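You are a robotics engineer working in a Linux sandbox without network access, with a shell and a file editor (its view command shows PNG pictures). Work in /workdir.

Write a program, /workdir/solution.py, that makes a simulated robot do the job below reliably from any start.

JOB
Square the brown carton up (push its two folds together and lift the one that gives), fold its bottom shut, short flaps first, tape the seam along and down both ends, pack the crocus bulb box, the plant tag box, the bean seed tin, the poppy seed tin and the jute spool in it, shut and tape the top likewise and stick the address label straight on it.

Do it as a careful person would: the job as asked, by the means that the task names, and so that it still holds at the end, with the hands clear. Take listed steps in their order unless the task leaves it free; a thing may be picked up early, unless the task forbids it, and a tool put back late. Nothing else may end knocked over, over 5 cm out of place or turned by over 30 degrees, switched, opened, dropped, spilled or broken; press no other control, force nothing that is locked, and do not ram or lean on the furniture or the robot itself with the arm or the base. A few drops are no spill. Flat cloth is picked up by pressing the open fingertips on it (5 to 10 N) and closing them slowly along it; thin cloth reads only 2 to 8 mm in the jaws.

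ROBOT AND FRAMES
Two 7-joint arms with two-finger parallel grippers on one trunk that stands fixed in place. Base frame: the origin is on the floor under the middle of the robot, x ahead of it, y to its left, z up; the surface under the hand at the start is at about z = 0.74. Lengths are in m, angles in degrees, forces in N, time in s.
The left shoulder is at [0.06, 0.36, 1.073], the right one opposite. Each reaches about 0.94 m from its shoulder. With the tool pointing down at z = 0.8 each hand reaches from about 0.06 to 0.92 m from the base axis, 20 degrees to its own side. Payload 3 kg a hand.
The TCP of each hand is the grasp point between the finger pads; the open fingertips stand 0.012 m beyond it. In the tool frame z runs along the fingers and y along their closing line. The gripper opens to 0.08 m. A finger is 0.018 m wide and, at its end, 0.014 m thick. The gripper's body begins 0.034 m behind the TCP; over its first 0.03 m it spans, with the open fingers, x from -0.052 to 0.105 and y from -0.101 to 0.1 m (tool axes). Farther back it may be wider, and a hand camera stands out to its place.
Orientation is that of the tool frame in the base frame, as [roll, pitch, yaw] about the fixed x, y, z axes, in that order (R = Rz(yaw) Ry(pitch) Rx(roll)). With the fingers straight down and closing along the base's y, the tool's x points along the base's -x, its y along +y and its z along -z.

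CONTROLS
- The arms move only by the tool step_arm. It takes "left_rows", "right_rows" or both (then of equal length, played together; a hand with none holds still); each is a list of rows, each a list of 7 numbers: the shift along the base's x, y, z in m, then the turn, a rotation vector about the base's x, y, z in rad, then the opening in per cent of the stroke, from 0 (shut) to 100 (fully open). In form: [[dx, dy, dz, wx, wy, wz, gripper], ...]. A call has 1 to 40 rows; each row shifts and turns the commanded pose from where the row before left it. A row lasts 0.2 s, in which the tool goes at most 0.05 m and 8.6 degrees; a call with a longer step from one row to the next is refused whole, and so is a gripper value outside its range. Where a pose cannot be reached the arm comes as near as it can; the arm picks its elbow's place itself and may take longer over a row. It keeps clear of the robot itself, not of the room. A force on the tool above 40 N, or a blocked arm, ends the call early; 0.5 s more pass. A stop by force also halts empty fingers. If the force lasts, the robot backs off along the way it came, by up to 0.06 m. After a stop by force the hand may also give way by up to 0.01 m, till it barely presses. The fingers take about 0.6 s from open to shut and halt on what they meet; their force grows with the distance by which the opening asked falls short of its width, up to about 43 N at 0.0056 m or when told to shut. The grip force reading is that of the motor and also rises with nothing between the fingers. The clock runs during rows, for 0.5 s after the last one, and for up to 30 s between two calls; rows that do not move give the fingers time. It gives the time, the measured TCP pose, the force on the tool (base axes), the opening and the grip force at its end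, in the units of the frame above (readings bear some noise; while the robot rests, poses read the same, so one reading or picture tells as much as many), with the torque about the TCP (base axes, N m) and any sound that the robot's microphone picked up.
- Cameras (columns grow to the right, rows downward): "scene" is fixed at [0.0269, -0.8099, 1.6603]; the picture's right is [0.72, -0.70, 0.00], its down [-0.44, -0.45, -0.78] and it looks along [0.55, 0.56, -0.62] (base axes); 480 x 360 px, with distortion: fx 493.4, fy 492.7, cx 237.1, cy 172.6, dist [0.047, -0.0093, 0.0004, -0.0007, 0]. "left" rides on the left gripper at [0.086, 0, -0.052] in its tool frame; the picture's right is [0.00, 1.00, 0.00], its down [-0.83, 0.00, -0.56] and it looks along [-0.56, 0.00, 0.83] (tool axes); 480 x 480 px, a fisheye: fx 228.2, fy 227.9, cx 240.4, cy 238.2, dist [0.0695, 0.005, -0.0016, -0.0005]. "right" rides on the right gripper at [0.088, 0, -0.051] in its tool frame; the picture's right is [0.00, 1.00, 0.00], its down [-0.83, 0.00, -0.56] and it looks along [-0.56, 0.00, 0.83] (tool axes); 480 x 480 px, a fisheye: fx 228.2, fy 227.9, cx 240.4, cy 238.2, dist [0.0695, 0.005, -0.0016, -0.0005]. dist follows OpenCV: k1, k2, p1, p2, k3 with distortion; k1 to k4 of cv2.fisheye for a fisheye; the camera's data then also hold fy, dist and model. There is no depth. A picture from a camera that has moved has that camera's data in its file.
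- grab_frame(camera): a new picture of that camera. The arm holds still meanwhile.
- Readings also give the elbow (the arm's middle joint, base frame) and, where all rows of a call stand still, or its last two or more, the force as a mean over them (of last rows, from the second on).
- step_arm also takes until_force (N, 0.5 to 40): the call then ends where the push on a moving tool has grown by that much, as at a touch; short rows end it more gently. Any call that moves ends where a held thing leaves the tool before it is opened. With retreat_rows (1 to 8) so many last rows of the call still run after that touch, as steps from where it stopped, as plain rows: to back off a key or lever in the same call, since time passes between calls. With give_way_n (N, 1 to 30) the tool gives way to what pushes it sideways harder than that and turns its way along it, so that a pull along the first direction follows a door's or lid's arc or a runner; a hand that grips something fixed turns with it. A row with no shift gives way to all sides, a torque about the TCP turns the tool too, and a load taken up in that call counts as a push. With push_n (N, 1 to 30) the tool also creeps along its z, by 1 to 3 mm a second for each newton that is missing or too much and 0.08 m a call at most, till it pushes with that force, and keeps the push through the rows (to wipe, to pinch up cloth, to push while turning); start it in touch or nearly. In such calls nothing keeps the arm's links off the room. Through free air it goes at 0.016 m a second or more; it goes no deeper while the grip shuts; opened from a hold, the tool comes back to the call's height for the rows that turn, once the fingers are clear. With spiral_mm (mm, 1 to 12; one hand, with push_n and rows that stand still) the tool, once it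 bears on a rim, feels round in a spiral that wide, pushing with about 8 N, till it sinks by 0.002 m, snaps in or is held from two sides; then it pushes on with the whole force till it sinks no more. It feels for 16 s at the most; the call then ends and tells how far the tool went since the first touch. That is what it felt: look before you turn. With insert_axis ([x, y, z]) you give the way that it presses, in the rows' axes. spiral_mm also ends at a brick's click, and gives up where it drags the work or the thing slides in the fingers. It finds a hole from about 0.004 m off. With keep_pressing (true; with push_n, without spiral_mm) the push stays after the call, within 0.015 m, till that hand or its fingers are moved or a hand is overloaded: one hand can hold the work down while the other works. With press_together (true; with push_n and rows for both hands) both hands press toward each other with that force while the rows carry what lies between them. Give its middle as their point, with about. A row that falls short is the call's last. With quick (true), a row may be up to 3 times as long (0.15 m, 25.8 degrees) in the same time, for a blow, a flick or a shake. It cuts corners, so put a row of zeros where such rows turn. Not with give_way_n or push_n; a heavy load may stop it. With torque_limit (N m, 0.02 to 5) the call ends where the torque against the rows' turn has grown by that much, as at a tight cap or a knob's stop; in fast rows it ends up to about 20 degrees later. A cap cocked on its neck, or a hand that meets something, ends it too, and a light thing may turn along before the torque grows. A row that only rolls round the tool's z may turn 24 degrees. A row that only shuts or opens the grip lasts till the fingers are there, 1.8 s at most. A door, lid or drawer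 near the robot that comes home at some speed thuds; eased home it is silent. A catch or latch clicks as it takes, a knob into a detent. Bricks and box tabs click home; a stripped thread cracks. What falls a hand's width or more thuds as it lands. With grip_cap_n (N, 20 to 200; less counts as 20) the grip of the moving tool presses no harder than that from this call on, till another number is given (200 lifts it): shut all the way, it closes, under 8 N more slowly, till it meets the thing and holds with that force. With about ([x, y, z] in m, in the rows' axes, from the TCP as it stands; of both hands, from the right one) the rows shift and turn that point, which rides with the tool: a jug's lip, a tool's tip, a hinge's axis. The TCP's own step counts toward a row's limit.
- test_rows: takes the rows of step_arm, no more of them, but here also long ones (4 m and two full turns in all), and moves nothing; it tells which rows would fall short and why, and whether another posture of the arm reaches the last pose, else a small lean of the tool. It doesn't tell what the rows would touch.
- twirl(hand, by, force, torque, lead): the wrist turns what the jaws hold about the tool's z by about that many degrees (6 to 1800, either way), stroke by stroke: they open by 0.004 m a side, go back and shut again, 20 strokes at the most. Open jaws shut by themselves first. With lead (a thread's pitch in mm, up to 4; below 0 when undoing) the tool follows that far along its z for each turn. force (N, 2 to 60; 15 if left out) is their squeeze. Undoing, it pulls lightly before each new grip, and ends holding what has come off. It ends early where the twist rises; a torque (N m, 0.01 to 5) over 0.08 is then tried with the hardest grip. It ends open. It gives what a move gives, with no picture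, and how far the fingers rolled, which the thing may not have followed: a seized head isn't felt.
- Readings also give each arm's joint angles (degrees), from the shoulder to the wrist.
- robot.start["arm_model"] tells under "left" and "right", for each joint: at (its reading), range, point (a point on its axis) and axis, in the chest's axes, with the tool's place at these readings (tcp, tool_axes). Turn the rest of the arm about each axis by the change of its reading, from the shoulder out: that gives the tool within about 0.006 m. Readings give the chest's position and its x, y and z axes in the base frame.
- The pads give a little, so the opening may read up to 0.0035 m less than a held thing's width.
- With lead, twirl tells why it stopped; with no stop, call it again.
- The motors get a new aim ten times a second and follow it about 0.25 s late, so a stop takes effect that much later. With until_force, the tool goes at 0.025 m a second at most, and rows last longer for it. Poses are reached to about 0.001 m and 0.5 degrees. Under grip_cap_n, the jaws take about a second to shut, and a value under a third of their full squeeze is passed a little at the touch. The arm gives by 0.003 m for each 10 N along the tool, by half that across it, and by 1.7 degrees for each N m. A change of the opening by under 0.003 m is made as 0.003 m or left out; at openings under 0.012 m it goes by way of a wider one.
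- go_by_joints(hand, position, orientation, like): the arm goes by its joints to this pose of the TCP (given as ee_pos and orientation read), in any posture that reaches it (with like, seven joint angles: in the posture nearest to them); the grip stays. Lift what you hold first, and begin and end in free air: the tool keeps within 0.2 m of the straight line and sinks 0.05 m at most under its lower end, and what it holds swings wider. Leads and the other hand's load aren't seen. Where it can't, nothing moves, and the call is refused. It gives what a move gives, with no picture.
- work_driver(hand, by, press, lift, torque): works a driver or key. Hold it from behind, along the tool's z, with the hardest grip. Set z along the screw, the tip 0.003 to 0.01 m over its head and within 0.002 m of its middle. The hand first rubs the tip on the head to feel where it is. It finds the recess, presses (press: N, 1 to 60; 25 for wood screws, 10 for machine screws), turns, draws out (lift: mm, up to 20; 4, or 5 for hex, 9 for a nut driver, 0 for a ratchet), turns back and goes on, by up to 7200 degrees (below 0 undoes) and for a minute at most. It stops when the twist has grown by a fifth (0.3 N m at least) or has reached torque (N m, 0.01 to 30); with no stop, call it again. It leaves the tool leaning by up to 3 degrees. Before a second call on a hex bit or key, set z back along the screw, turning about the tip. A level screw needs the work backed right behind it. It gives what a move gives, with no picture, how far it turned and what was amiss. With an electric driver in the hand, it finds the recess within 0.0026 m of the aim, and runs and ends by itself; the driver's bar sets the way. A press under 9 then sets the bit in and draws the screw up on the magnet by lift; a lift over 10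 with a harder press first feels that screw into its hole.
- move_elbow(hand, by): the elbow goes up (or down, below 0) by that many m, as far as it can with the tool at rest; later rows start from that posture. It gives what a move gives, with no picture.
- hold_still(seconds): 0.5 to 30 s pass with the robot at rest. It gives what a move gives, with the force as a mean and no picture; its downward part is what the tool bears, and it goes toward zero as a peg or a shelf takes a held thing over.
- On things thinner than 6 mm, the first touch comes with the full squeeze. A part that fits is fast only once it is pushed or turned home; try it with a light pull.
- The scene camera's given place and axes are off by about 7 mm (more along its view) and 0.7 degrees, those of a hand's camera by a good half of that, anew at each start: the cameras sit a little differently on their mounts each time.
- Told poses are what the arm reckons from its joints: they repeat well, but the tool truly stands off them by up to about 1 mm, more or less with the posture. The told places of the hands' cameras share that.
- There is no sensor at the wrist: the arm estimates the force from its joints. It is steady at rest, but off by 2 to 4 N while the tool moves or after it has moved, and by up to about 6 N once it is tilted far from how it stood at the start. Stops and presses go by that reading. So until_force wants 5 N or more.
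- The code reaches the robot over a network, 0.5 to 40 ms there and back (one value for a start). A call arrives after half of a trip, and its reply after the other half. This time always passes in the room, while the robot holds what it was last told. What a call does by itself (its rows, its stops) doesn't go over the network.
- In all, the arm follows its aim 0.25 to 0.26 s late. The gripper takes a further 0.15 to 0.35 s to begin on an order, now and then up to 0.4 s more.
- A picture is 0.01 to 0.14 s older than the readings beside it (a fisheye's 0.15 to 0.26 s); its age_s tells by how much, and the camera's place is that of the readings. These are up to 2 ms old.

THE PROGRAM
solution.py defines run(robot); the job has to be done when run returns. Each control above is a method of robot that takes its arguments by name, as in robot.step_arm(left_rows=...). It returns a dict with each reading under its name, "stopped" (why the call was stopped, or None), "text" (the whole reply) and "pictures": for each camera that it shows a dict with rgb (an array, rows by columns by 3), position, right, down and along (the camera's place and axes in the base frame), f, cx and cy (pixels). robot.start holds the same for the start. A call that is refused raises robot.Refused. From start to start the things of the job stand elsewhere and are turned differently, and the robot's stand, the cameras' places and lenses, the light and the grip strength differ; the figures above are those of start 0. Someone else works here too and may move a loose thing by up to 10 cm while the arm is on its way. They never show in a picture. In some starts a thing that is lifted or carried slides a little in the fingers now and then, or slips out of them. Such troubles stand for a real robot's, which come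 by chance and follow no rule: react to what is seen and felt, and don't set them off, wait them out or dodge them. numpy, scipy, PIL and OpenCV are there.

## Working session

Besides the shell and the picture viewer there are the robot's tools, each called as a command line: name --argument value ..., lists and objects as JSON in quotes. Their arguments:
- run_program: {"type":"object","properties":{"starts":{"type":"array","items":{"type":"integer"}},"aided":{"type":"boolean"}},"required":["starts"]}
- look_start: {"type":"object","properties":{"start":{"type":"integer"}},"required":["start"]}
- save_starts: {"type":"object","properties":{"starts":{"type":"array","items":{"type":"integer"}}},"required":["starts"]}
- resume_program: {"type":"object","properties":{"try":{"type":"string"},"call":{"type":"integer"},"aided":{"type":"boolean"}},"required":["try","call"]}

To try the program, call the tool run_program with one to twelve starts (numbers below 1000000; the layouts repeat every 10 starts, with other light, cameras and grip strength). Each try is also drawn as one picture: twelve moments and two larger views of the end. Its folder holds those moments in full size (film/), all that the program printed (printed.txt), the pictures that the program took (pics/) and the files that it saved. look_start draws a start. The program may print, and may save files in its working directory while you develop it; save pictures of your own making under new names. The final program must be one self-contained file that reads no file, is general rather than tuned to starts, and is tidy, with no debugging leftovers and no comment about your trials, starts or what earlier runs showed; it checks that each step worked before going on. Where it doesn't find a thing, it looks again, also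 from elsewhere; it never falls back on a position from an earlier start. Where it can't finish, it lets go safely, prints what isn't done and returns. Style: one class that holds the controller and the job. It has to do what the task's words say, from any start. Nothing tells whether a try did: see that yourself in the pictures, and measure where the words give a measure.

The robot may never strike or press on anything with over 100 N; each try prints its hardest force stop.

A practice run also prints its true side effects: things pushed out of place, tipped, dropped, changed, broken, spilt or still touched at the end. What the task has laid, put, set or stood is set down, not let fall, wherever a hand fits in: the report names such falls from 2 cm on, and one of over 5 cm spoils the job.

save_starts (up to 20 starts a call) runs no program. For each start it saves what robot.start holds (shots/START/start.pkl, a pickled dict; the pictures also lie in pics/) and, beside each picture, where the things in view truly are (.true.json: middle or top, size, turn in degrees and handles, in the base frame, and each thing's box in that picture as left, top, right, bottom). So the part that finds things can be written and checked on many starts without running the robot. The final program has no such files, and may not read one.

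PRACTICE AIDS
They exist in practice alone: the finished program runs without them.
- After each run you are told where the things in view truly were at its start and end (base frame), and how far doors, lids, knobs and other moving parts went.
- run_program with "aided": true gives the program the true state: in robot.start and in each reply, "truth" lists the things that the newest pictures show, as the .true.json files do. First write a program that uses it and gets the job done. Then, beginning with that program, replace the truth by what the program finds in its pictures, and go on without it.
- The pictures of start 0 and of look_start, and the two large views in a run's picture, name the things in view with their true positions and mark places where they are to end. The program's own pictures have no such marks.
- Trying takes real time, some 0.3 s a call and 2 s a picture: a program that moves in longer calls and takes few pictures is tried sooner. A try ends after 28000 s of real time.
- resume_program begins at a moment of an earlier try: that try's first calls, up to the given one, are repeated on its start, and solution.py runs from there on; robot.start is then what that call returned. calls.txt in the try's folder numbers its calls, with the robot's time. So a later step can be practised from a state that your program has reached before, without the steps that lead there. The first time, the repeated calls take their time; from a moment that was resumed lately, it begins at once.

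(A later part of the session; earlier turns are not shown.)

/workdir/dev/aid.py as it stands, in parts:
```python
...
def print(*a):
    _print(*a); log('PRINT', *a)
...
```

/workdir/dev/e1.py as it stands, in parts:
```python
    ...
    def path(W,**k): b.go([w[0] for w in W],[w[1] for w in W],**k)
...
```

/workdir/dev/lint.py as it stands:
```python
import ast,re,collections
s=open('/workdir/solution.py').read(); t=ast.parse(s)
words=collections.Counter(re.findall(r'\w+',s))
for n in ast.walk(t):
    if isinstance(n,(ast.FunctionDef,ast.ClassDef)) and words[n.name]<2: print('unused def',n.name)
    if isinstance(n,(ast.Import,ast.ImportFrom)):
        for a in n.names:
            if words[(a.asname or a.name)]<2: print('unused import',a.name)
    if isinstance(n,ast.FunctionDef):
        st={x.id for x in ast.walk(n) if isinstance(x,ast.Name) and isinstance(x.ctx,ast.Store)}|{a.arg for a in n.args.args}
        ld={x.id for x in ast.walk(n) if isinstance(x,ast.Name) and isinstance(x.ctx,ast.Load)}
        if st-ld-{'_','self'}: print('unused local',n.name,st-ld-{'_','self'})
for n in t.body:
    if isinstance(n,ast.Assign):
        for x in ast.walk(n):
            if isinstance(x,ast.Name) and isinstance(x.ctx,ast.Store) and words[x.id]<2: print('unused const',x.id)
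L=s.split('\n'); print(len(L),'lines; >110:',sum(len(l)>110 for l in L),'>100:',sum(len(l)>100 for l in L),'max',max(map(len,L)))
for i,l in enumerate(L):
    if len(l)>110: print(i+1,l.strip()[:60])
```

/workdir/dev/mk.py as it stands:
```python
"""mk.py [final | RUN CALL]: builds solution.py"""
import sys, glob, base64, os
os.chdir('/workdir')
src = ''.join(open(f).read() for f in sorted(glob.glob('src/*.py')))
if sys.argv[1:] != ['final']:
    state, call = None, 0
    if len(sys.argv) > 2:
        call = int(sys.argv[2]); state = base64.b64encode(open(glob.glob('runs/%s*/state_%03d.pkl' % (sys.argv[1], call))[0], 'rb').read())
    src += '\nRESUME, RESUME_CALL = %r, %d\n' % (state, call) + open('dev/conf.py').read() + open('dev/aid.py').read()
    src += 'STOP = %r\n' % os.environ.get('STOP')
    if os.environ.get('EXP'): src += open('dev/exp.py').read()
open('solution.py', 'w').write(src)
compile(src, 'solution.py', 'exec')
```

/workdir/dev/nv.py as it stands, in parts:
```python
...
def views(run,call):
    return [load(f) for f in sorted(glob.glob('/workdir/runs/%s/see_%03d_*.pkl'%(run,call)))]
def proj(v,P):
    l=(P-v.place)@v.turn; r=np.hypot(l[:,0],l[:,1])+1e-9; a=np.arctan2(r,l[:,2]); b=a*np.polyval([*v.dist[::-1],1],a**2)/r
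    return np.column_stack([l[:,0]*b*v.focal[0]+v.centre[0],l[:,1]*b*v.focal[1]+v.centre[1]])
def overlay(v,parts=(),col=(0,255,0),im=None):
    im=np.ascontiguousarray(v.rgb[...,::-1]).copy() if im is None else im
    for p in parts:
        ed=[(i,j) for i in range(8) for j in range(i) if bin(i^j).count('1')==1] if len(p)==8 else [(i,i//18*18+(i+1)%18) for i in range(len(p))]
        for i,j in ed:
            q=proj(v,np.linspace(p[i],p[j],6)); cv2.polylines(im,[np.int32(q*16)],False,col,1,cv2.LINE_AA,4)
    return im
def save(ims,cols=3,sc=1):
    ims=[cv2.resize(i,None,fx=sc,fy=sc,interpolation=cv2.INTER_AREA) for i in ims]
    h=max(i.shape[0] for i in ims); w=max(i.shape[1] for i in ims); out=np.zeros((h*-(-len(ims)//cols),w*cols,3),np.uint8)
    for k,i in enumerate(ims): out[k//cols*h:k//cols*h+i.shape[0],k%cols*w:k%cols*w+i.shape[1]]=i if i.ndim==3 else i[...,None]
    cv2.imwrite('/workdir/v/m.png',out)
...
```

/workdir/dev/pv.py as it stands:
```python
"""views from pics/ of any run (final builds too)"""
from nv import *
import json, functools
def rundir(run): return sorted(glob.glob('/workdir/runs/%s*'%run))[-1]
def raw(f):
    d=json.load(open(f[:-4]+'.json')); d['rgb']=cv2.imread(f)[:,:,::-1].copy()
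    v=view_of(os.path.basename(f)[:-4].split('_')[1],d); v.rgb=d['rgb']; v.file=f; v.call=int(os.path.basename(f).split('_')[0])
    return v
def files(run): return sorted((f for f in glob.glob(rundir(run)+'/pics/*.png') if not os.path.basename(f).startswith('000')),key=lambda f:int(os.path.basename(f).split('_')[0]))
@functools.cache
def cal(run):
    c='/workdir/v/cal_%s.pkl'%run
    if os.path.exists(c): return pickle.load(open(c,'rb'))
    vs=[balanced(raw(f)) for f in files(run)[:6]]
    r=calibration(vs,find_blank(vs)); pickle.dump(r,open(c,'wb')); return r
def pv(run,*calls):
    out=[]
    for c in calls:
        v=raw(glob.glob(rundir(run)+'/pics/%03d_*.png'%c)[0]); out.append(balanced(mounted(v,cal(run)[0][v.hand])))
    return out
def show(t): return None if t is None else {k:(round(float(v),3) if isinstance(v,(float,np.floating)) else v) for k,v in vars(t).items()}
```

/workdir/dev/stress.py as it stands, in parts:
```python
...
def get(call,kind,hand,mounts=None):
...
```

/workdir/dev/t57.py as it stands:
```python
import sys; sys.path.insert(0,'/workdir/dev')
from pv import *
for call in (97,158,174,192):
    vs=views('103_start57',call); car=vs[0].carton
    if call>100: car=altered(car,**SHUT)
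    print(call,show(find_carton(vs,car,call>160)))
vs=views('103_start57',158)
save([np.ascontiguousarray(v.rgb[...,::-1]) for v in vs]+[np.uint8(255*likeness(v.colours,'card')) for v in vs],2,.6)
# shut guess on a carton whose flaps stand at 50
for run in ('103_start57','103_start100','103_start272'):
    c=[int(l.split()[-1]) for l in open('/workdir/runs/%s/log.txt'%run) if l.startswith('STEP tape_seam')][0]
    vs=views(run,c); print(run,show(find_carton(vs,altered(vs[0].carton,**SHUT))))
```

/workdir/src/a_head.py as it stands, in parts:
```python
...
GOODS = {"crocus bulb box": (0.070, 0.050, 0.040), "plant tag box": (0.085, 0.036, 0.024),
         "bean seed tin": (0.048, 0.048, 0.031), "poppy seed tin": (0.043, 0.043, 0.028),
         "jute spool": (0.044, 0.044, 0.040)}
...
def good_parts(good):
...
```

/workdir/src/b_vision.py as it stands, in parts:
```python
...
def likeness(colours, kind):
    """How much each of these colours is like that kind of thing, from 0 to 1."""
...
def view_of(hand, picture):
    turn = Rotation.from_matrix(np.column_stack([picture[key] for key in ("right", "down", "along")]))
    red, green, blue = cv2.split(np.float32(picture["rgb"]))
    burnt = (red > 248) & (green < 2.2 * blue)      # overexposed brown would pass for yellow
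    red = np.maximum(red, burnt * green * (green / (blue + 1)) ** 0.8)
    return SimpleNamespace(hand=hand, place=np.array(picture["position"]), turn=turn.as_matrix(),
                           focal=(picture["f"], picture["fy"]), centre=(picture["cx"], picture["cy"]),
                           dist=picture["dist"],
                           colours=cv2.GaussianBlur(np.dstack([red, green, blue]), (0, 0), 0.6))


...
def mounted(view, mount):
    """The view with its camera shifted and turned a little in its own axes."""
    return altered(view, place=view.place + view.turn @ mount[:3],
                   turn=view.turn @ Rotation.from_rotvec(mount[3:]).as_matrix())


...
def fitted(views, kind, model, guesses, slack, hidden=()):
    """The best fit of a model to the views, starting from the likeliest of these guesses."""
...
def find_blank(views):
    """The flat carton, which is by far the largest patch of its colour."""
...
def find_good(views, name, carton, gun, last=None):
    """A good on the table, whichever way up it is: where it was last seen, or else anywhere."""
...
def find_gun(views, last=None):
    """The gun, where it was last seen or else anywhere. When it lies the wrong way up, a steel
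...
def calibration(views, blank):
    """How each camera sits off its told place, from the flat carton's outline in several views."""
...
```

```bash
cd /workdir; cat > /tmp/t3.py <<'E'
import sys; sys.argv=['x','103_start100']; sys.path.insert(0,'/workdir/dev')
exec(open('/workdir/dev/stress.py').read().split("if __name__")[0])
calls=sorted(groups)
vs=[v for c in calls[:3] for v in get(c,'burn','right')]
blank=find_blank(vs); mounts,blank=calibration(vs,blank); vs=[mounted(v,mounts[v.hand]) for v in vs]
gun=find_gun(vs[:4]); g=find_good(vs[:4],'jute spool',blank,gun); print(show(g),show(gun),show(blank))
vs=vs[:4]
save([overlay(v,good_parts(g)) for v in vs if v.hand=='right']+[np.uint8(255*likeness(v.colours,'card')) for v in vs if v.hand=='right'],2,.8)
E
python3 /tmp/t3.py
```

```text
{'x': 0.615, 'y': -0.323, 'yaw': 0.0, 'name': 'jute spool', 'size': (0.044, 0.044, 0.04), 'axis': 2, 'cover': 225.096, 'match': 0.7} {'x': 0.715, 'y': -0.554, 'yaw': 24.456, 'flipped': False, 'cover': 6270.024, 'match': 0.748} {'x': 0.652, 'y': -0.143, 'yaw': -93.679, 'shear': 2.0, 'stance': 'lying', 'taped': False, 'right': 0.0, 'far': 0.0, 'left': 0.0, 'near': 0.0, 'cover': 200518.531, 'match': 0.623}
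```

View /workdir/v/m.png

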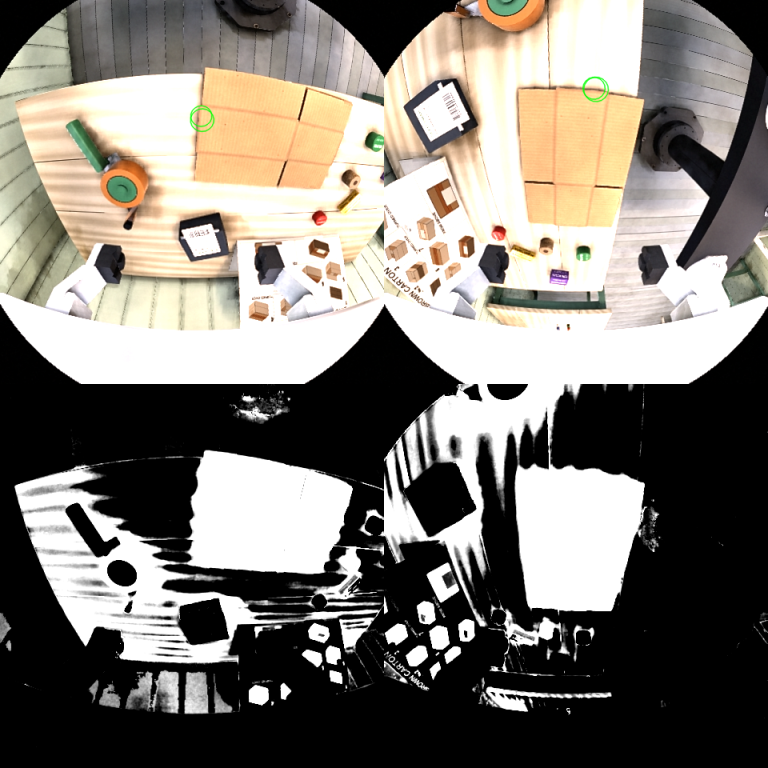

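run_program --starts '[57,291,60,61,62,63]' --aided true

```text
start 57: the program ran to its end; ended at 940 s after 444 calls; force stops 0; side effects: none; picture: runs/104_start57/film.png
truly, at the start (base frame, m): brown carton middle [0.621, -0.095, 0.742], turned -82.0 degrees; crocus bulb box middle [0.828, 0.226, 0.76], turned -88.0 degrees; brown carton inside top [0.577, -0.101, 0.818], turned -82.0 degrees; plant tag box middle [0.606, 0.366, 0.752], turned 104.0 degrees; bean seed tin middle [0.665, 0.198, 0.756], turned -24.0 degrees; poppy seed tin middle [0.735, 0.117, 0.754], turned -90.0 degrees; jute spool middle [0.892, -0.155, 0.76], turned 35.0 degrees; address label middle [0.935, -0.281, 0.815], turned -84.0 degrees; brown carton back bottom flap middle [0.554, -0.256, 0.751], turned to 0.0 degrees (shut 90.0, open 0.0); brown carton back wall middle [0.642, -0.243, 0.751], turned to 178.0 degrees (shut 90.0, open 0.0); brown carton front bottom flap middle [0.533, -0.107, 0.742], turned to 0.0 degrees (shut 90.0, open 0.0); brown carton back top flap middle [0.73, -0.231, 0.751], turned to 0.0 degrees (shut 90.0, open 0.0); brown carton left bottom flap middle [0.532, -0.072, 0.748], turned to 0.0 degrees (shut 90.0, open 0.0); brown carton left wall middle [0.616, -0.06, 0.748], turned to 2.0 degrees (shut 90.0, open 0.0); brown carton front top flap middle [0.709, -0.083, 0.742], turned to 0.0 degrees (shut 90.0, open 0.0); brown carton left top flap middle [0.7, -0.049, 0.748], turned to 0.0 degrees (shut 90.0, open 0.0)
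truly, at the end (base frame, m): brown carton middle [0.637, -0.142, 0.792], turned 164.0 degrees; address label middle [0.655, -0.066, 0.845], turned -106.0 degrees; brown carton back top flap middle [0.664, -0.03, 0.843], turned to 90.3 degrees (shut 90.0, open 0.0); brown carton front top flap middle [0.647, -0.105, 0.843], turned to 90.2 degrees (shut 90.0, open 0.0); brown carton right top flap middle [0.585, -0.047, 0.839], turned to 90.0 degrees (shut 90.0, open 0.0); brown carton left top flap middle [0.726, -0.088, 0.839], turned to 90.0 degrees (shut 90.0, open 0.0); brown carton back wall middle [0.674, 0.007, 0.792], turned to 91.4 degrees (shut 90.0, open 0.0); brown carton right wall middle [0.548, -0.037, 0.792], turned to 88.6 degrees (shut 90.0, open 0.0); brown carton left wall middle [0.763, -0.097, 0.792], turned to 88.6 degrees (shut 90.0, open 0.0); label feeder middle [0.961, -0.278, 0.777], turned -84.0 degrees; carton leaflet middle [1.002, 0.156, 0.873], turned -91.0 degrees; green tape gun middle [0.76, -0.496, 0.769], turned 7.0 degrees
truly, parts that move: brown carton back bottom flap turns from 90 (shut) to 0 (open) degrees: 0 at the start, -61.8 to 90.3 on the way, 90.2 at the end; brown carton back wall turns from 90 (shut) to 0 (open) degrees: 178 at the start, 47.9 to 178 on the way, 91.4 at the end; brown carton front bottom flap turns from 90 (shut) to 0 (open) degrees: 0 at the start, -61.6 to 90.4 on the way, 90 at the end; brown carton back top flap turns from 90 (shut) to 0 (open) degrees: 0 at the start, -71.4 to 90.3 on the way, 90.3 at the end; brown carton left bottom flap turns from 90 (shut) to 0 (open) degrees: 0 at the start, 0 to 151.9 on the way, 89.7 at the end; brown carton left wall turns from 90 (shut) to 0 (open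) degrees: 2 at the start, 2 to 132.1 on the way, 88.6 at the end; brown carton front top flap turns from 90 (shut) to 0 (open) degrees: 0 at the start, -76.7 to 90.3 on the way, 90.2 at the end; brown carton left top flap turns from 90 (shut) to 0 (open) degrees: 0 at the start, 0 to 146.1 on the way, 90 at the end
pack one: the plant tag box is no longer where it was

start 291: the program ran to its end; ended at 938 s after 439 calls; force stops 0; side effects: none; picture: runs/104_start291/film.png
truly, at the start (base frame, m): brown carton middle [0.661, -0.138, 0.742], turned -93.0 degrees; crocus bulb box middle [0.569, 0.177, 0.76], turned 48.0 degrees; brown carton inside top [0.616, -0.136, 0.818], turned -93.0 degrees; plant tag box middle [0.695, 0.247, 0.752], turned 155.0 degrees; bean seed tin middle [0.57, 0.3, 0.756], turned 150.0 degrees; poppy seed tin middle [0.88, -0.035, 0.754], turned 147.0 degrees; jute spool middle [0.861, 0.175, 0.76], turned 18.0 degrees; address label middle [0.94, -0.28, 0.815], turned -90.0 degrees; brown carton back bottom flap middle [0.564, -0.284, 0.751], turned to 0.0 degrees (shut 90.0, open 0.0); brown carton back wall middle [0.653, -0.288, 0.751], turned to 178.0 degrees (shut 90.0, open 0.0); brown carton front bottom flap middle [0.572, -0.134, 0.742], turned to 0.0 degrees (shut 90.0, open 0.0); brown carton back top flap middle [0.742, -0.292, 0.751], turned to 0.0 degrees (shut 90.0, open 0.0); brown carton left bottom flap middle [0.577, -0.099, 0.748], turned to 0.0 degrees (shut 90.0, open 0.0); brown carton left wall middle [0.662, -0.103, 0.748], turned to 2.0 degrees (shut 90.0, open 0.0); brown carton front top flap middle [0.749, -0.143, 0.742], turned to 0.0 degrees (shut 90.0, open 0.0);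 brown carton left top flap middle [0.747, -0.107, 0.748], turned to 0.0 degrees (shut 90.0, open 0.0)
truly, at the end (base frame, m): brown carton middle [0.635, -0.141, 0.792], turned 164.0 degrees; address label middle [0.655, -0.066, 0.845], turned -107.0 degrees; brown carton front top flap middle [0.646, -0.104, 0.843], turned to 90.2 degrees (shut 90.0, open 0.0); brown carton back top flap middle [0.667, -0.03, 0.843], turned to 90.3 degrees (shut 90.0, open 0.0); brown carton right top flap middle [0.586, -0.047, 0.839], turned to 90.0 degrees (shut 90.0, open 0.0); brown carton left top flap middle [0.727, -0.088, 0.839], turned to 90.0 degrees (shut 90.0, open 0.0); brown carton back wall middle [0.678, 0.007, 0.792], turned to 90.1 degrees (shut 90.0, open 0.0); brown carton right wall middle [0.549, -0.036, 0.792], turned to 89.9 degrees (shut 90.0, open 0.0); brown carton left wall middle [0.764, -0.098, 0.792], turned to 89.9 degrees (shut 90.0, open 0.0); green tape gun middle [0.736, -0.482, 0.769], turned 5.0 degrees; label feeder middle [0.966, -0.28, 0.777], turned -90.0 degrees
truly, parts that move: brown carton back bottom flap turns from 90 (shut) to 0 (open) degrees: 0 at the start, -61.5 to 90.4 on the way, 90 at the end; brown carton back wall turns from 90 (shut) to 0 (open) degrees: 178 at the start, 45.9 to 178 on the way, 90.1 at the end; brown carton front bottom flap turns from 90 (shut) to 0 (open) degrees: 0 at the start, -61.9 to 90.4 on the way, 90 at the end; brown carton back top flap turns from 90 (shut) to 0 (open) degrees: 0 at the start, -67.8 to 90.3 on the way, 90.3 at the end; brown carton left bottom flap turns from 90 (shut) to 0 (open) degrees: 0 at the start, 0 to 151.2 on the way, 89.7 at the end; brown carton left wall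 turns from 90 (shut) to 0 (open) degrees: 2 at the start, 2 to 134.1 on the way, 89.9 at the end; brown carton front top flap turns from 90 (shut) to 0 (open) degrees: 0 at the start, -75.6 to 90.3 on the way, 90.2 at the end; brown carton left top flap turns from 90 (shut) to 0 (open) degrees: 0 at the start, 0 to 146 on the way, 90 at the end

start 60: the program ran to its end; ended at 956 s after 460 calls; force stops 0; side effects: none; picture: runs/104_start60/film.png
truly, at the start (base frame, m): brown carton middle [0.654, -0.068, 0.742], turned -94.0 degrees; crocus bulb box middle [0.714, 0.325, 0.76], turned -13.0 degrees; brown carton inside top [0.61, -0.065, 0.818], turned -94.0 degrees; plant tag box middle [0.835, 0.181, 0.752], turned -32.0 degrees; bean seed tin middle [0.621, 0.165, 0.756], turned -88.0 degrees; poppy seed tin middle [0.894, 0.074, 0.754], turned -84.0 degrees; jute spool middle [0.742, 0.123, 0.76], turned 45.0 degrees; address label middle [0.91, -0.312, 0.815], turned -73.0 degrees; brown carton back bottom flap middle [0.554, -0.211, 0.751], turned to 0.0 degrees (shut 90.0, open 0.0); brown carton back wall middle [0.643, -0.218, 0.751], turned to 178.0 degrees (shut 90.0, open 0.0); brown carton front bottom flap middle [0.565, -0.062, 0.742], turned to 0.0 degrees (shut 90.0, open 0.0); brown carton left bottom flap middle [0.572, -0.027, 0.748], turned to 0.0 degrees (shut 90.0, open 0.0); brown carton back top flap middle [0.731, -0.224, 0.751], turned to 0.0 degrees (shut 90.0, open 0.0); brown carton left wall middle [0.657, -0.033, 0.748], turned to 2.0 degrees (shut 90.0, open 0.0); brown carton front top flap middle [0.743, -0.075, 0.742], turned to 0.0 degrees (shut 90.0, open 0.0); brown carton left top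 flap middle [0.741, -0.04, 0.748], turned to 0.0 degrees (shut 90.0, open 0.0)
truly, at the end (base frame, m): brown carton middle [0.621, -0.215, 0.792], turned 164.0 degrees; address label middle [0.642, -0.14, 0.845], turned -107.0 degrees; brown carton front top flap middle [0.632, -0.179, 0.843], turned to 90.2 degrees (shut 90.0, open 0.0); brown carton back top flap middle [0.654, -0.105, 0.843], turned to 90.3 degrees (shut 90.0, open 0.0); brown carton left top flap middle [0.714, -0.161, 0.839], turned to 90.0 degrees (shut 90.0, open 0.0); brown carton right top flap middle [0.572, -0.122, 0.839], turned to 90.0 degrees (shut 90.0, open 0.0); brown carton back wall middle [0.665, -0.068, 0.792], turned to 89.5 degrees (shut 90.0, open 0.0); brown carton left wall middle [0.751, -0.172, 0.792], turned to 90.5 degrees (shut 90.0, open 0.0); brown carton right wall middle [0.535, -0.111, 0.792], turned to 90.5 degrees (shut 90.0, open 0.0); green tape gun middle [0.733, -0.526, 0.769], turned 24.0 degrees; label feeder middle [0.935, -0.305, 0.777], turned -73.0 degrees
truly, parts that move: brown carton back bottom flap turns from 90 (shut) to 0 (open) degrees: 0 at the start, -62 to 90.4 on the way, 90.1 at the end; brown carton back wall turns from 90 (shut) to 0 (open) degrees: 178 at the start, 45.6 to 178 on the way, 89.5 at the end; brown carton front bottom flap turns from 90 (shut) to 0 (open) degrees: 0 at the start, -61.7 to 90.4 on the way, 90 at the end; brown carton left bottom flap turns from 90 (shut) to 0 (open) degrees: 0 at the start, 0 to 151.3 on the way, 89.8 at the end; brown carton back top flap turns from 90 (shut) to 0 (open) degrees: 0 at the start, -75.2 to 90.3 on the way, 90.3 at the end; brown carton left wall turns from 90 (shut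) to 0 (open) degrees: 2 at the start, 2 to 134.4 on the way, 90.5 at the end; brown carton front top flap turns from 90 (shut) to 0 (open) degrees: 0 at the start, -74.4 to 90.3 on the way, 90.2 at the end; brown carton left top flap turns from 90 (shut) to 0 (open) degrees: 0 at the start, 0 to 146.1 on the way, 90 at the end
pack one: a move ended early (stopped in row 3 (left hand): the held thing left the tool; the commanded pose is now the measured one)

start 61: the program ran to its end; ended at 946 s after 448 calls; force stops 0; side effects: none; picture: runs/104_start61/film.png
truly, at the start (base frame, m): brown carton middle [0.661, -0.138, 0.742], turned -93.0 degrees; crocus bulb box middle [0.569, 0.177, 0.76], turned 48.0 degrees; brown carton inside top [0.616, -0.136, 0.818], turned -93.0 degrees; plant tag box middle [0.695, 0.247, 0.752], turned 156.0 degrees; bean seed tin middle [0.57, 0.3, 0.756], turned 150.0 degrees; poppy seed tin middle [0.88, -0.035, 0.754], turned 147.0 degrees; jute spool middle [0.861, 0.175, 0.76], turned 19.0 degrees; address label middle [0.94, -0.28, 0.815], turned -90.0 degrees; brown carton back bottom flap middle [0.565, -0.283, 0.751], turned to 0.0 degrees (shut 90.0, open 0.0); brown carton back wall middle [0.653, -0.288, 0.751], turned to 178.0 degrees (shut 90.0, open 0.0); brown carton front bottom flap middle [0.572, -0.134, 0.742], turned to 0.0 degrees (shut 90.0, open 0.0); brown carton left bottom flap middle [0.577, -0.099, 0.748], turned to 0.0 degrees (shut 90.0, open 0.0); brown carton back top flap middle [0.742, -0.292, 0.751], turned to 0.0 degrees (shut 90.0, open 0.0); brown carton left wall middle [0.662, -0.103, 0.748], turned to 2.0 degrees (shut 90.0, open 0.0); brown carton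 front top flap middle [0.749, -0.142, 0.742], turned to 0.0 degrees (shut 90.0, open 0.0); green tape gun middle [0.734, -0.483, 0.769], turned 5.0 degrees
truly, at the end (base frame, m): brown carton middle [0.632, -0.145, 0.792], turned 164.0 degrees; address label middle [0.65, -0.066, 0.845], turned -107.0 degrees; brown carton back top flap middle [0.66, -0.033, 0.843], turned to 90.3 degrees (shut 90.0, open 0.0); brown carton front top flap middle [0.643, -0.108, 0.843], turned to 90.3 degrees (shut 90.0, open 0.0); brown carton right top flap middle [0.581, -0.049, 0.839], turned to 90.0 degrees (shut 90.0, open 0.0); brown carton left top flap middle [0.722, -0.091, 0.839], turned to 90.0 degrees (shut 90.0, open 0.0); brown carton back wall middle [0.671, 0.004, 0.792], turned to 91.5 degrees (shut 90.0, open 0.0); brown carton right wall middle [0.544, -0.039, 0.792], turned to 88.5 degrees (shut 90.0, open 0.0); brown carton left wall middle [0.759, -0.101, 0.792], turned to 88.5 degrees (shut 90.0, open 0.0); green tape gun middle [0.735, -0.479, 0.769], turned 5.0 degrees; label feeder middle [0.966, -0.28, 0.777], turned -90.0 degrees
truly, parts that move: brown carton back bottom flap turns from 90 (shut) to 0 (open) degrees: 0 at the start, -61.9 to 90.4 on the way, 90 at the end; brown carton back wall turns from 90 (shut) to 0 (open) degrees: 178 at the start, 46.6 to 178 on the way, 91.5 at the end; brown carton front bottom flap turns from 90 (shut) to 0 (open) degrees: 0 at the start, -61.6 to 90.4 on the way, 90 at the end; brown carton left bottom flap turns from 90 (shut) to 0 (open) degrees: 0 at the start, 0 to 151.1 on the way, 89.7 at the end; brown carton back top flap turns from 90 (shut) to 0 (open) degrees: 0 at the start, -72 to 90.3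 on the way, 90.3 at the end; brown carton left wall turns from 90 (shut) to 0 (open) degrees: 2 at the start, 2 to 133.4 on the way, 88.5 at the end; brown carton front top flap turns from 90 (shut) to 0 (open) degrees: 0 at the start, -74.8 to 90.3 on the way, 90.3 at the end; brown carton left top flap turns from 90 (shut) to 0 (open) degrees: 0 at the start, 0 to 146.2 on the way, 90 at the end

start 62: the program ran to its end; ended at 962 s after 471 calls; force stops 0; side effects: none; picture: runs/104_start62/film.png
truly, at the start (base frame, m): brown carton middle [0.645, -0.111, 0.742], turned -72.0 degrees; crocus bulb box middle [0.615, 0.17, 0.76], turned 87.0 degrees; brown carton inside top [0.603, -0.124, 0.818], turned -72.0 degrees; plant tag box middle [0.596, 0.262, 0.752], turned -13.0 degrees; bean seed tin middle [0.651, 0.075, 0.756], turned -45.0 degrees; poppy seed tin middle [0.698, 0.336, 0.754], turned -123.0 degrees; jute spool middle [0.859, -0.169, 0.76], turned -98.0 degrees; address label middle [0.876, -0.299, 0.815], turned -107.0 degrees; brown carton back bottom flap middle [0.607, -0.281, 0.751], turned to 0.0 degrees (shut 90.0, open 0.0); brown carton front bottom flap middle [0.561, -0.138, 0.742], turned to 0.0 degrees (shut 90.0, open 0.0); brown carton left bottom flap middle [0.554, -0.103, 0.748], turned to 0.0 degrees (shut 90.0, open 0.0); brown carton right bottom flap middle [0.621, -0.313, 0.744], turned to -0.0 degrees (shut 90.0, open 0.0); brown carton back wall middle [0.691, -0.253, 0.751], turned to 178.0 degrees (shut 90.0, open 0.0); brown carton left wall middle [0.634, -0.077, 0.748], turned to 2.0 degrees (shut 90.0, open 0.0); brown carton left top flap middle [0.715, -0.051, 0.748], turned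 to 0.0 degrees (shut 90.0, open 0.0); brown carton right wall middle [0.702, -0.287, 0.744], turned to 2.0 degrees (shut 90.0, open 0.0)
truly, at the end (base frame, m): brown carton middle [0.63, -0.142, 0.792], turned 164.0 degrees; address label middle [0.648, -0.067, 0.845], turned -107.0 degrees; brown carton back top flap middle [0.66, -0.03, 0.843], turned to 90.3 degrees (shut 90.0, open 0.0); brown carton front top flap middle [0.641, -0.105, 0.843], turned to 90.2 degrees (shut 90.0, open 0.0); brown carton right top flap middle [0.58, -0.046, 0.839], turned to 90.0 degrees (shut 90.0, open 0.0); brown carton left top flap middle [0.721, -0.088, 0.839], turned to 90.0 degrees (shut 90.0, open 0.0); brown carton back wall middle [0.67, 0.007, 0.792], turned to 91.1 degrees (shut 90.0, open 0.0); brown carton right wall middle [0.543, -0.036, 0.792], turned to 88.9 degrees (shut 90.0, open 0.0); brown carton left wall middle [0.758, -0.098, 0.792], turned to 88.9 degrees (shut 90.0, open 0.0); label feeder middle [0.901, -0.306, 0.777], turned -107.0 degrees; carton leaflet middle [0.997, 0.107, 0.873], turned -76.0 degrees; green tape gun middle [0.731, -0.508, 0.769], turned 21.0 degrees
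truly, parts that move: brown carton back bottom flap turns from 90 (shut) to 0 (open) degrees: 0 at the start, -61.4 to 90.4 on the way, 90.1 at the end; brown carton front bottom flap turns from 90 (shut) to 0 (open) degrees: 0 at the start, -61.5 to 90.5 on the way, 90 at the end; brown carton left bottom flap turns from 90 (shut) to 0 (open) degrees: 0 at the start, 0 to 154.7 on the way, 89.7 at the end; brown carton right bottom flap turns from 90 (shut) to 0 (open) degrees: -0 at the start, -0.1 to 151.5 on the way, 89.8 at the end; brown carton back wall turns from 90 (shut) to 0 (open) degrees: 178 at the start, 47.6 to 178 on the way, 91.1 at the end; brown carton left wall turns from 90 (shut) to 0 (open) degrees: 2 at the start, 2 to 132.4 on the way, 88.9 at the end; brown carton left top flap turns from 90 (shut) to 0 (open) degrees: 0 at the start, 0 to 146.1 on the way, 90 at the end; brown carton right wall turns from 90 (shut) to 0 (open) degrees: 2 at the start, 2 to 132.4 on the way, 88.9 at the end
tape seam: a move ended early (stopped in row 4 (right hand): the held thing left the tool; the commanded pose is now the measured one)

start 63: the program ran to its end; ended at 911 s after 441 calls; force stops 0; side effects: none; picture: runs/104_start63/film.png
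truly, at the start (base frame, m): brown carton middle [0.697, -0.069, 0.742], turned -112.0 degrees; crocus bulb box middle [0.592, 0.159, 0.76], turned -44.0 degrees; brown carton inside top [0.656, -0.053, 0.818], turned -112.0 degrees; plant tag box middle [0.734, 0.127, 0.752], turned 37.0 degrees; bean seed tin middle [0.632, 0.267, 0.756], turned -31.0 degrees; poppy seed tin middle [0.78, 0.295, 0.754], turned -22.0 degrees; jute spool middle [0.895, -0.13, 0.76], turned 25.0 degrees; address label middle [0.931, -0.277, 0.815], turned -93.0 degrees; brown carton right bottom flap middle [0.548, -0.209, 0.744], turned to -0.0 degrees (shut 90.0, open 0.0); brown carton back bottom flap middle [0.558, -0.175, 0.751], turned to 0.0 degrees (shut 90.0, open 0.0); brown carton right wall middle [0.627, -0.241, 0.744], turned to 2.0 degrees (shut 90.0, open 0.0); brown carton back wall middle [0.64, -0.208, 0.751], turned to 178.0 degrees (shut 90.0, open 0.0); brown carton left bottom flap middle [0.632, -0.005, 0.748], turned to 0.0 degrees (shut 90.0, open 0.0); brown carton right top flap middle [0.706, -0.273, 0.744], turned to -0.0 degrees (shut 90.0, open 0.0); brown carton back top flap middle [0.723, -0.242, 0.751], turned to 0.0 degrees (shut 90.0, open 0.0); brown carton front bottom flap middle [0.615, -0.036, 0.742], turned to 0.0 degrees (shut 90.0, open 0.0)
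truly, at the end (base frame, m): brown carton middle [0.632, -0.158, 0.792], turned 164.0 degrees; address label middle [0.647, -0.08, 0.845], turned -107.0 degrees; brown carton front top flap middle [0.642, -0.121, 0.843], turned to 90.2 degrees (shut 90.0, open 0.0); brown carton back top flap middle [0.662, -0.046, 0.843], turned to 90.3 degrees (shut 90.0, open 0.0); brown carton right top flap middle [0.581, -0.063, 0.839], turned to 90.0 degrees (shut 90.0, open 0.0); brown carton left top flap middle [0.723, -0.104, 0.839], turned to 90.0 degrees (shut 90.0, open 0.0); brown carton back wall middle [0.672, -0.009, 0.792], turned to 90.9 degrees (shut 90.0, open 0.0); brown carton right wall middle [0.545, -0.053, 0.792], turned to 89.1 degrees (shut 90.0, open 0.0); brown carton left wall middle [0.76, -0.114, 0.792], turned to 89.1 degrees (shut 90.0, open 0.0); green tape gun middle [0.736, -0.47, 0.769], turned -1.0 degrees; label feeder middle [0.957, -0.278, 0.777], turned -93.0 degrees; carton leaflet middle [1.046, 0.154, 0.873], turned -71.0 degrees
truly, parts that move: brown carton right bottom flap turns from 90 (shut) to 0 (open) degrees: -0 at the start, -0.1 to 145.6 on the way, 89.7 at the end; brown carton back bottom flap turns from 90 (shut) to 0 (open) degrees: 0 at the start, -61.6 to 90.4 on the way, 90 at the end; brown carton right wall turns from 90 (shut) to 0 (open) degrees: 2 at the start, 2 to 134 on the way, 89.1 at the end; brown carton back wall turns from 90 (shut) to 0 (open) degrees: 178 at the start, 46 to 178 on the way, 90.9 at the end; brown carton left bottom flap turns from 90 (shut) to 0 (open) degrees: 0 at the start, 0 to 152.5 on the way, 89.7 at the end; brown carton right top flap turns from 90 (shut) to 0 (open)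 degrees: -0 at the start, -0 to 140.8 on the way, 90 at the end; brown carton back top flap turns from 90 (shut) to 0 (open) degrees: 0 at the start, -75.5 to 90.3 on the way, 90.3 at the end; brown carton front bottom flap turns from 90 (shut) to 0 (open) degrees: 0 at the start, -61.8 to 90.5 on the way, 90 at the end
```

```bash
cd /workdir; grep -E "^(SEE|STEP|MISHAP|GOOD)" runs/104_start57/log.txt | grep -B8 -A22 MISHAP | cut -c1-150; python3 dev/audit.py 104 57 291 60 61 62
```

```text
SEE 195 good crocus (0.829,0.226,92) m0.86 err 1,-0,0 0s
SEE 197 fitted crocus m1.00 d1 0s
SEE 209 carton (0.640,-0.141,-18) upT sh92 f[-60, 1, -64, 2] m0.74 err -1,-3,0,-1,5,1,1,1 0s
SEE 209 good crocus bulb box NONE truth [ 0.65  -0.101  0.764] tilt 0 0s
SEE 209 packed left 0s
STEP pack_one call 209
GOOD plant tag box left left 0
SEE 211 good plant tag box NONE truth [0.606 0.366 0.752] tilt 0 0s
MISHAP the plant tag box is no longer where it was [('pack_one', 1768), ('move_good', 2039), ('move_good', 1732), ('see_near', 1030)]
STEP recover call 211
SEE 222 carton (0.640,-0.140,-18) upT sh92 f[-61, 1, -62, 1] m0.78 err -1,-2,-0,-0,5,1,3,1 DOUBT 12s
SEE 225 gun  (0.730,-0.517,7) m0.79 no truth 0s
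SEE 225 feeder  (0.934,-0.281,6) m0.80 err -1,0,-0 0s
SEE 225 packed None 0s
SEE 225 good plant  (0.608,0.368,103) m0.78 err 2,2,-1 1s
SEE 225 packed None 0s
SEE 225 good bean s (0.667,0.199,0) m0.87 err 2,1 0s
SEE 225 packed None 0s
SEE 225 good poppy  (0.737,0.115,0) m0.89 err 2,-2 0s
SEE 225 packed left 0s
SEE 225 good jute s (0.668,-0.436,0) m0.93 err 0,3 1s
STEP pack_one call 225
GOOD plant tag box left left 0
SEE 227 good plant  (0.607,0.362,104) m0.61 err 1,-4,-0 0s
SEE 229 fitted plant  m0.39 d2 0s
SEE 241 carton (0.640,-0.139,-18) upT sh92 f[-61, 1, -64, 2] m0.76 err -0,-1,0,-1,5,1,1,1 0s
SEE 241 good plant tag box NONE truth [ 0.65  -0.112  0.796] tilt 0 0s
SEE 241 packed left 0s
STEP pack_one call 241
GOOD bean seed tin left near 0
SEE 243 good bean s (0.668,0.198,0) m0.97 err 3,-0 0s
```

View /workdir/v/m.png

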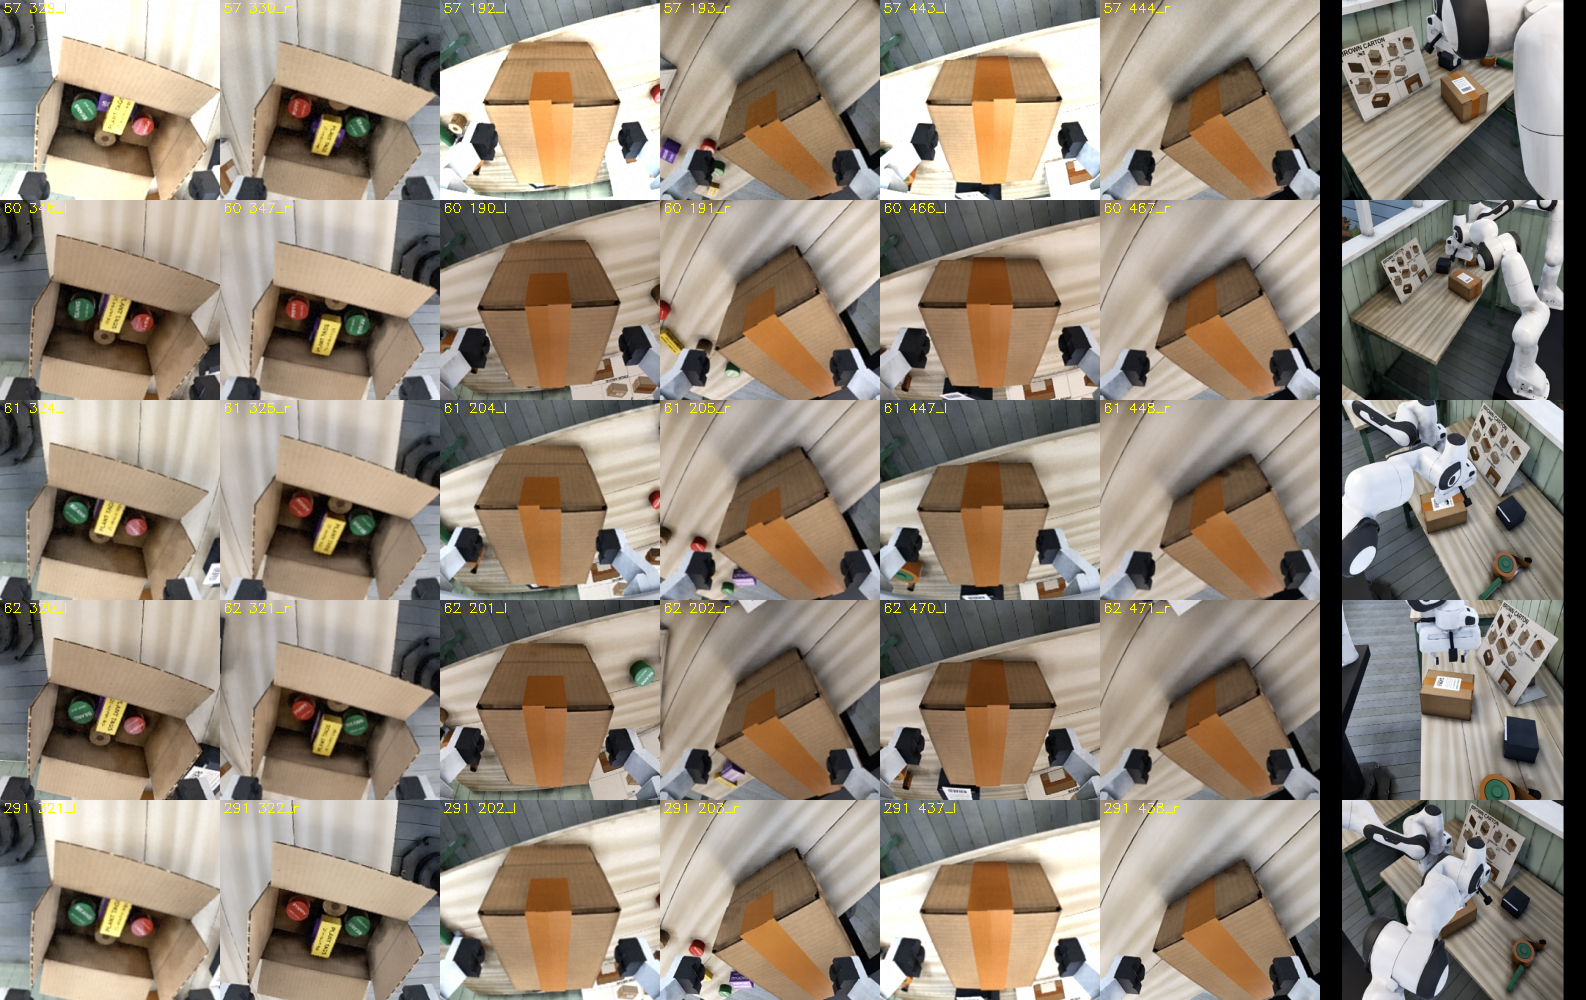

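```bash
cd /workdir; cat > /tmp/t4.py <<'E'
import sys; sys.path.insert(0,'/workdir/dev')
from pv import *
ims=[]
g=SimpleNamespace(x=.606,y=.366,yaw=104.,size=GOODS['plant tag box'],axis=None,name='plant tag box')
for c in (211,227,229):
    v=views('104_start57',c)[0]
    q=proj(v,np.array([[.606,.366,.764]]))[0].astype(int)
    cut=lambda a:cv2.resize(np.ascontiguousarray(a[max(0,q[1]-60):q[1]+60,q[0]-60:q[0]+60]),(300,300),interpolation=cv2.INTER_NEAREST)
    a=v.rgb[q[1]-8:q[1]+8,q[0]-8:q[0]+8].reshape(-1,3); a=a[a[:,0]>248]; print(c,np.percentile(a[:,1]/a[:,2],(10,50,90)).round(2),np.median(a,0))
    ims+=[cut(v.rgb[...,::-1]),cut(np.uint8(255*likeness(v.colours,'plant tag box')))]
save(ims,6)
E
python3 /tmp/t4.py
```

```text
211 [1.92 2.02 2.23] [255. 255. 126.]
227 [2.12 2.33 2.41] [255. 255. 109.]
229 [2.12 2.2  2.26] [255. 255. 116.]
```

View /workdir/v/m.png

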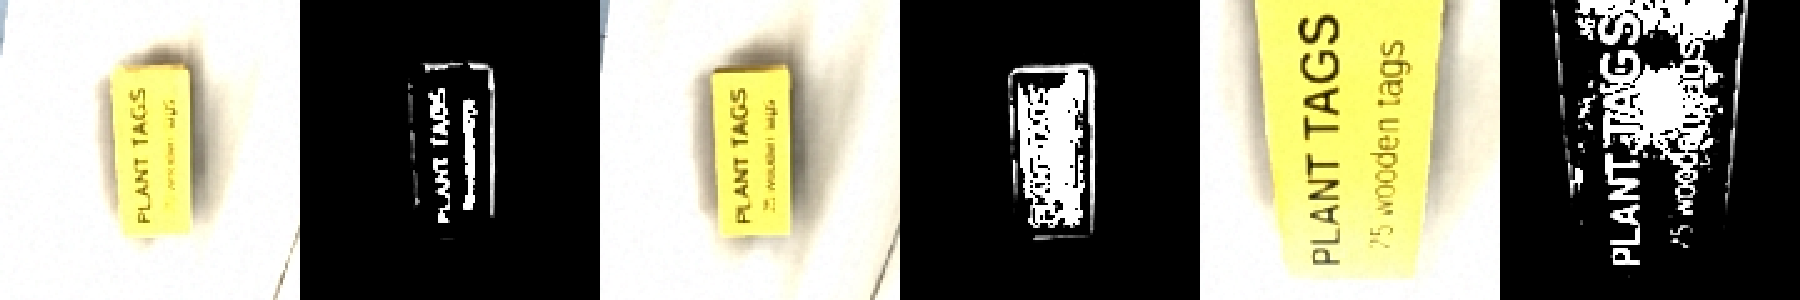

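```bash
cd /workdir; sed -i 's/(green < 2.2 \* blue)      #/(green < 1.65 * blue)     #/' src/b_vision.py; grep -n "burnt" src/b_vision.py; python3 dev/t57.py 2>&1 | head -4 | cut -c1-60,150-260; cat > /tmp/t5.py <<'E'
import sys; sys.path.insert(0,'/workdir/dev')
from pv import *
g=SimpleNamespace(x=.606,y=.366,yaw=104.,size=GOODS['plant tag box'],axis=None,name='plant tag box')
for c in (211,227,229):
    print(c,round(fitted(views('104_start57',c),g.name,good_parts,[g],.012).match,2))
E
python3 /tmp/t5.py; python3 dev/mk.py final; python3 dev/lint.py; wc -l solution.py; grep -n -i -E "start [0-9]|trial|debug|truth|TODO|run [0-9]" solution.py | head
```

```text
36:    burnt = (red > 248) & (green < 1.65 * blue)     # overexposed brown would pass for yellow
37:    red = np.maximum(red, burnt * green * (green / (blue + 1)) ** 0.8)
97 {'x': 0.64, 'y': -0.141, 'yaw': -17.523, 'shear': 87.51,  89.0, 'cover': 46552.516, 'match': 0.653}
158 {'x': 0.642, 'y': -0.14, 'yaw': -18.088, 'shear': 86.22890.0, 'cover': 53906.266, 'match': 0.696}
174 {'x': 0.642, 'y': -0.138, 'yaw': -15.822, 'shear': 86.04 90.0, 'cover': 39552.027, 'match': 0.681}
192 {'x': 0.643, 'y': -0.138, 'yaw': -15.41, 'shear': 85.48190.0, 'cover': 32555.297, 'match': 0.552}
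211 0.95
227 0.98
229 0.76
unused def run
unused def __init__
1928 lines; >110: 0 >100: 43 max 105
1927 solution.py
509:                trial = nudged(best, {key: sign * stride})
510:                if (value := merit(trial)) > most:
511:                    best, most = trial, value
```

```bash
cd /workdir; sed -i 's/\btrial\b/candidate/g' src/b_vision.py; python3 dev/mk.py final; python3 dev/lint.py | tail -1; cp solution.py keep/final_105.py; rm -rf keep/src_105; cp -r src keep/src_105
```

```text
1928 lines; >110: 0 >100: 43 max 105
```

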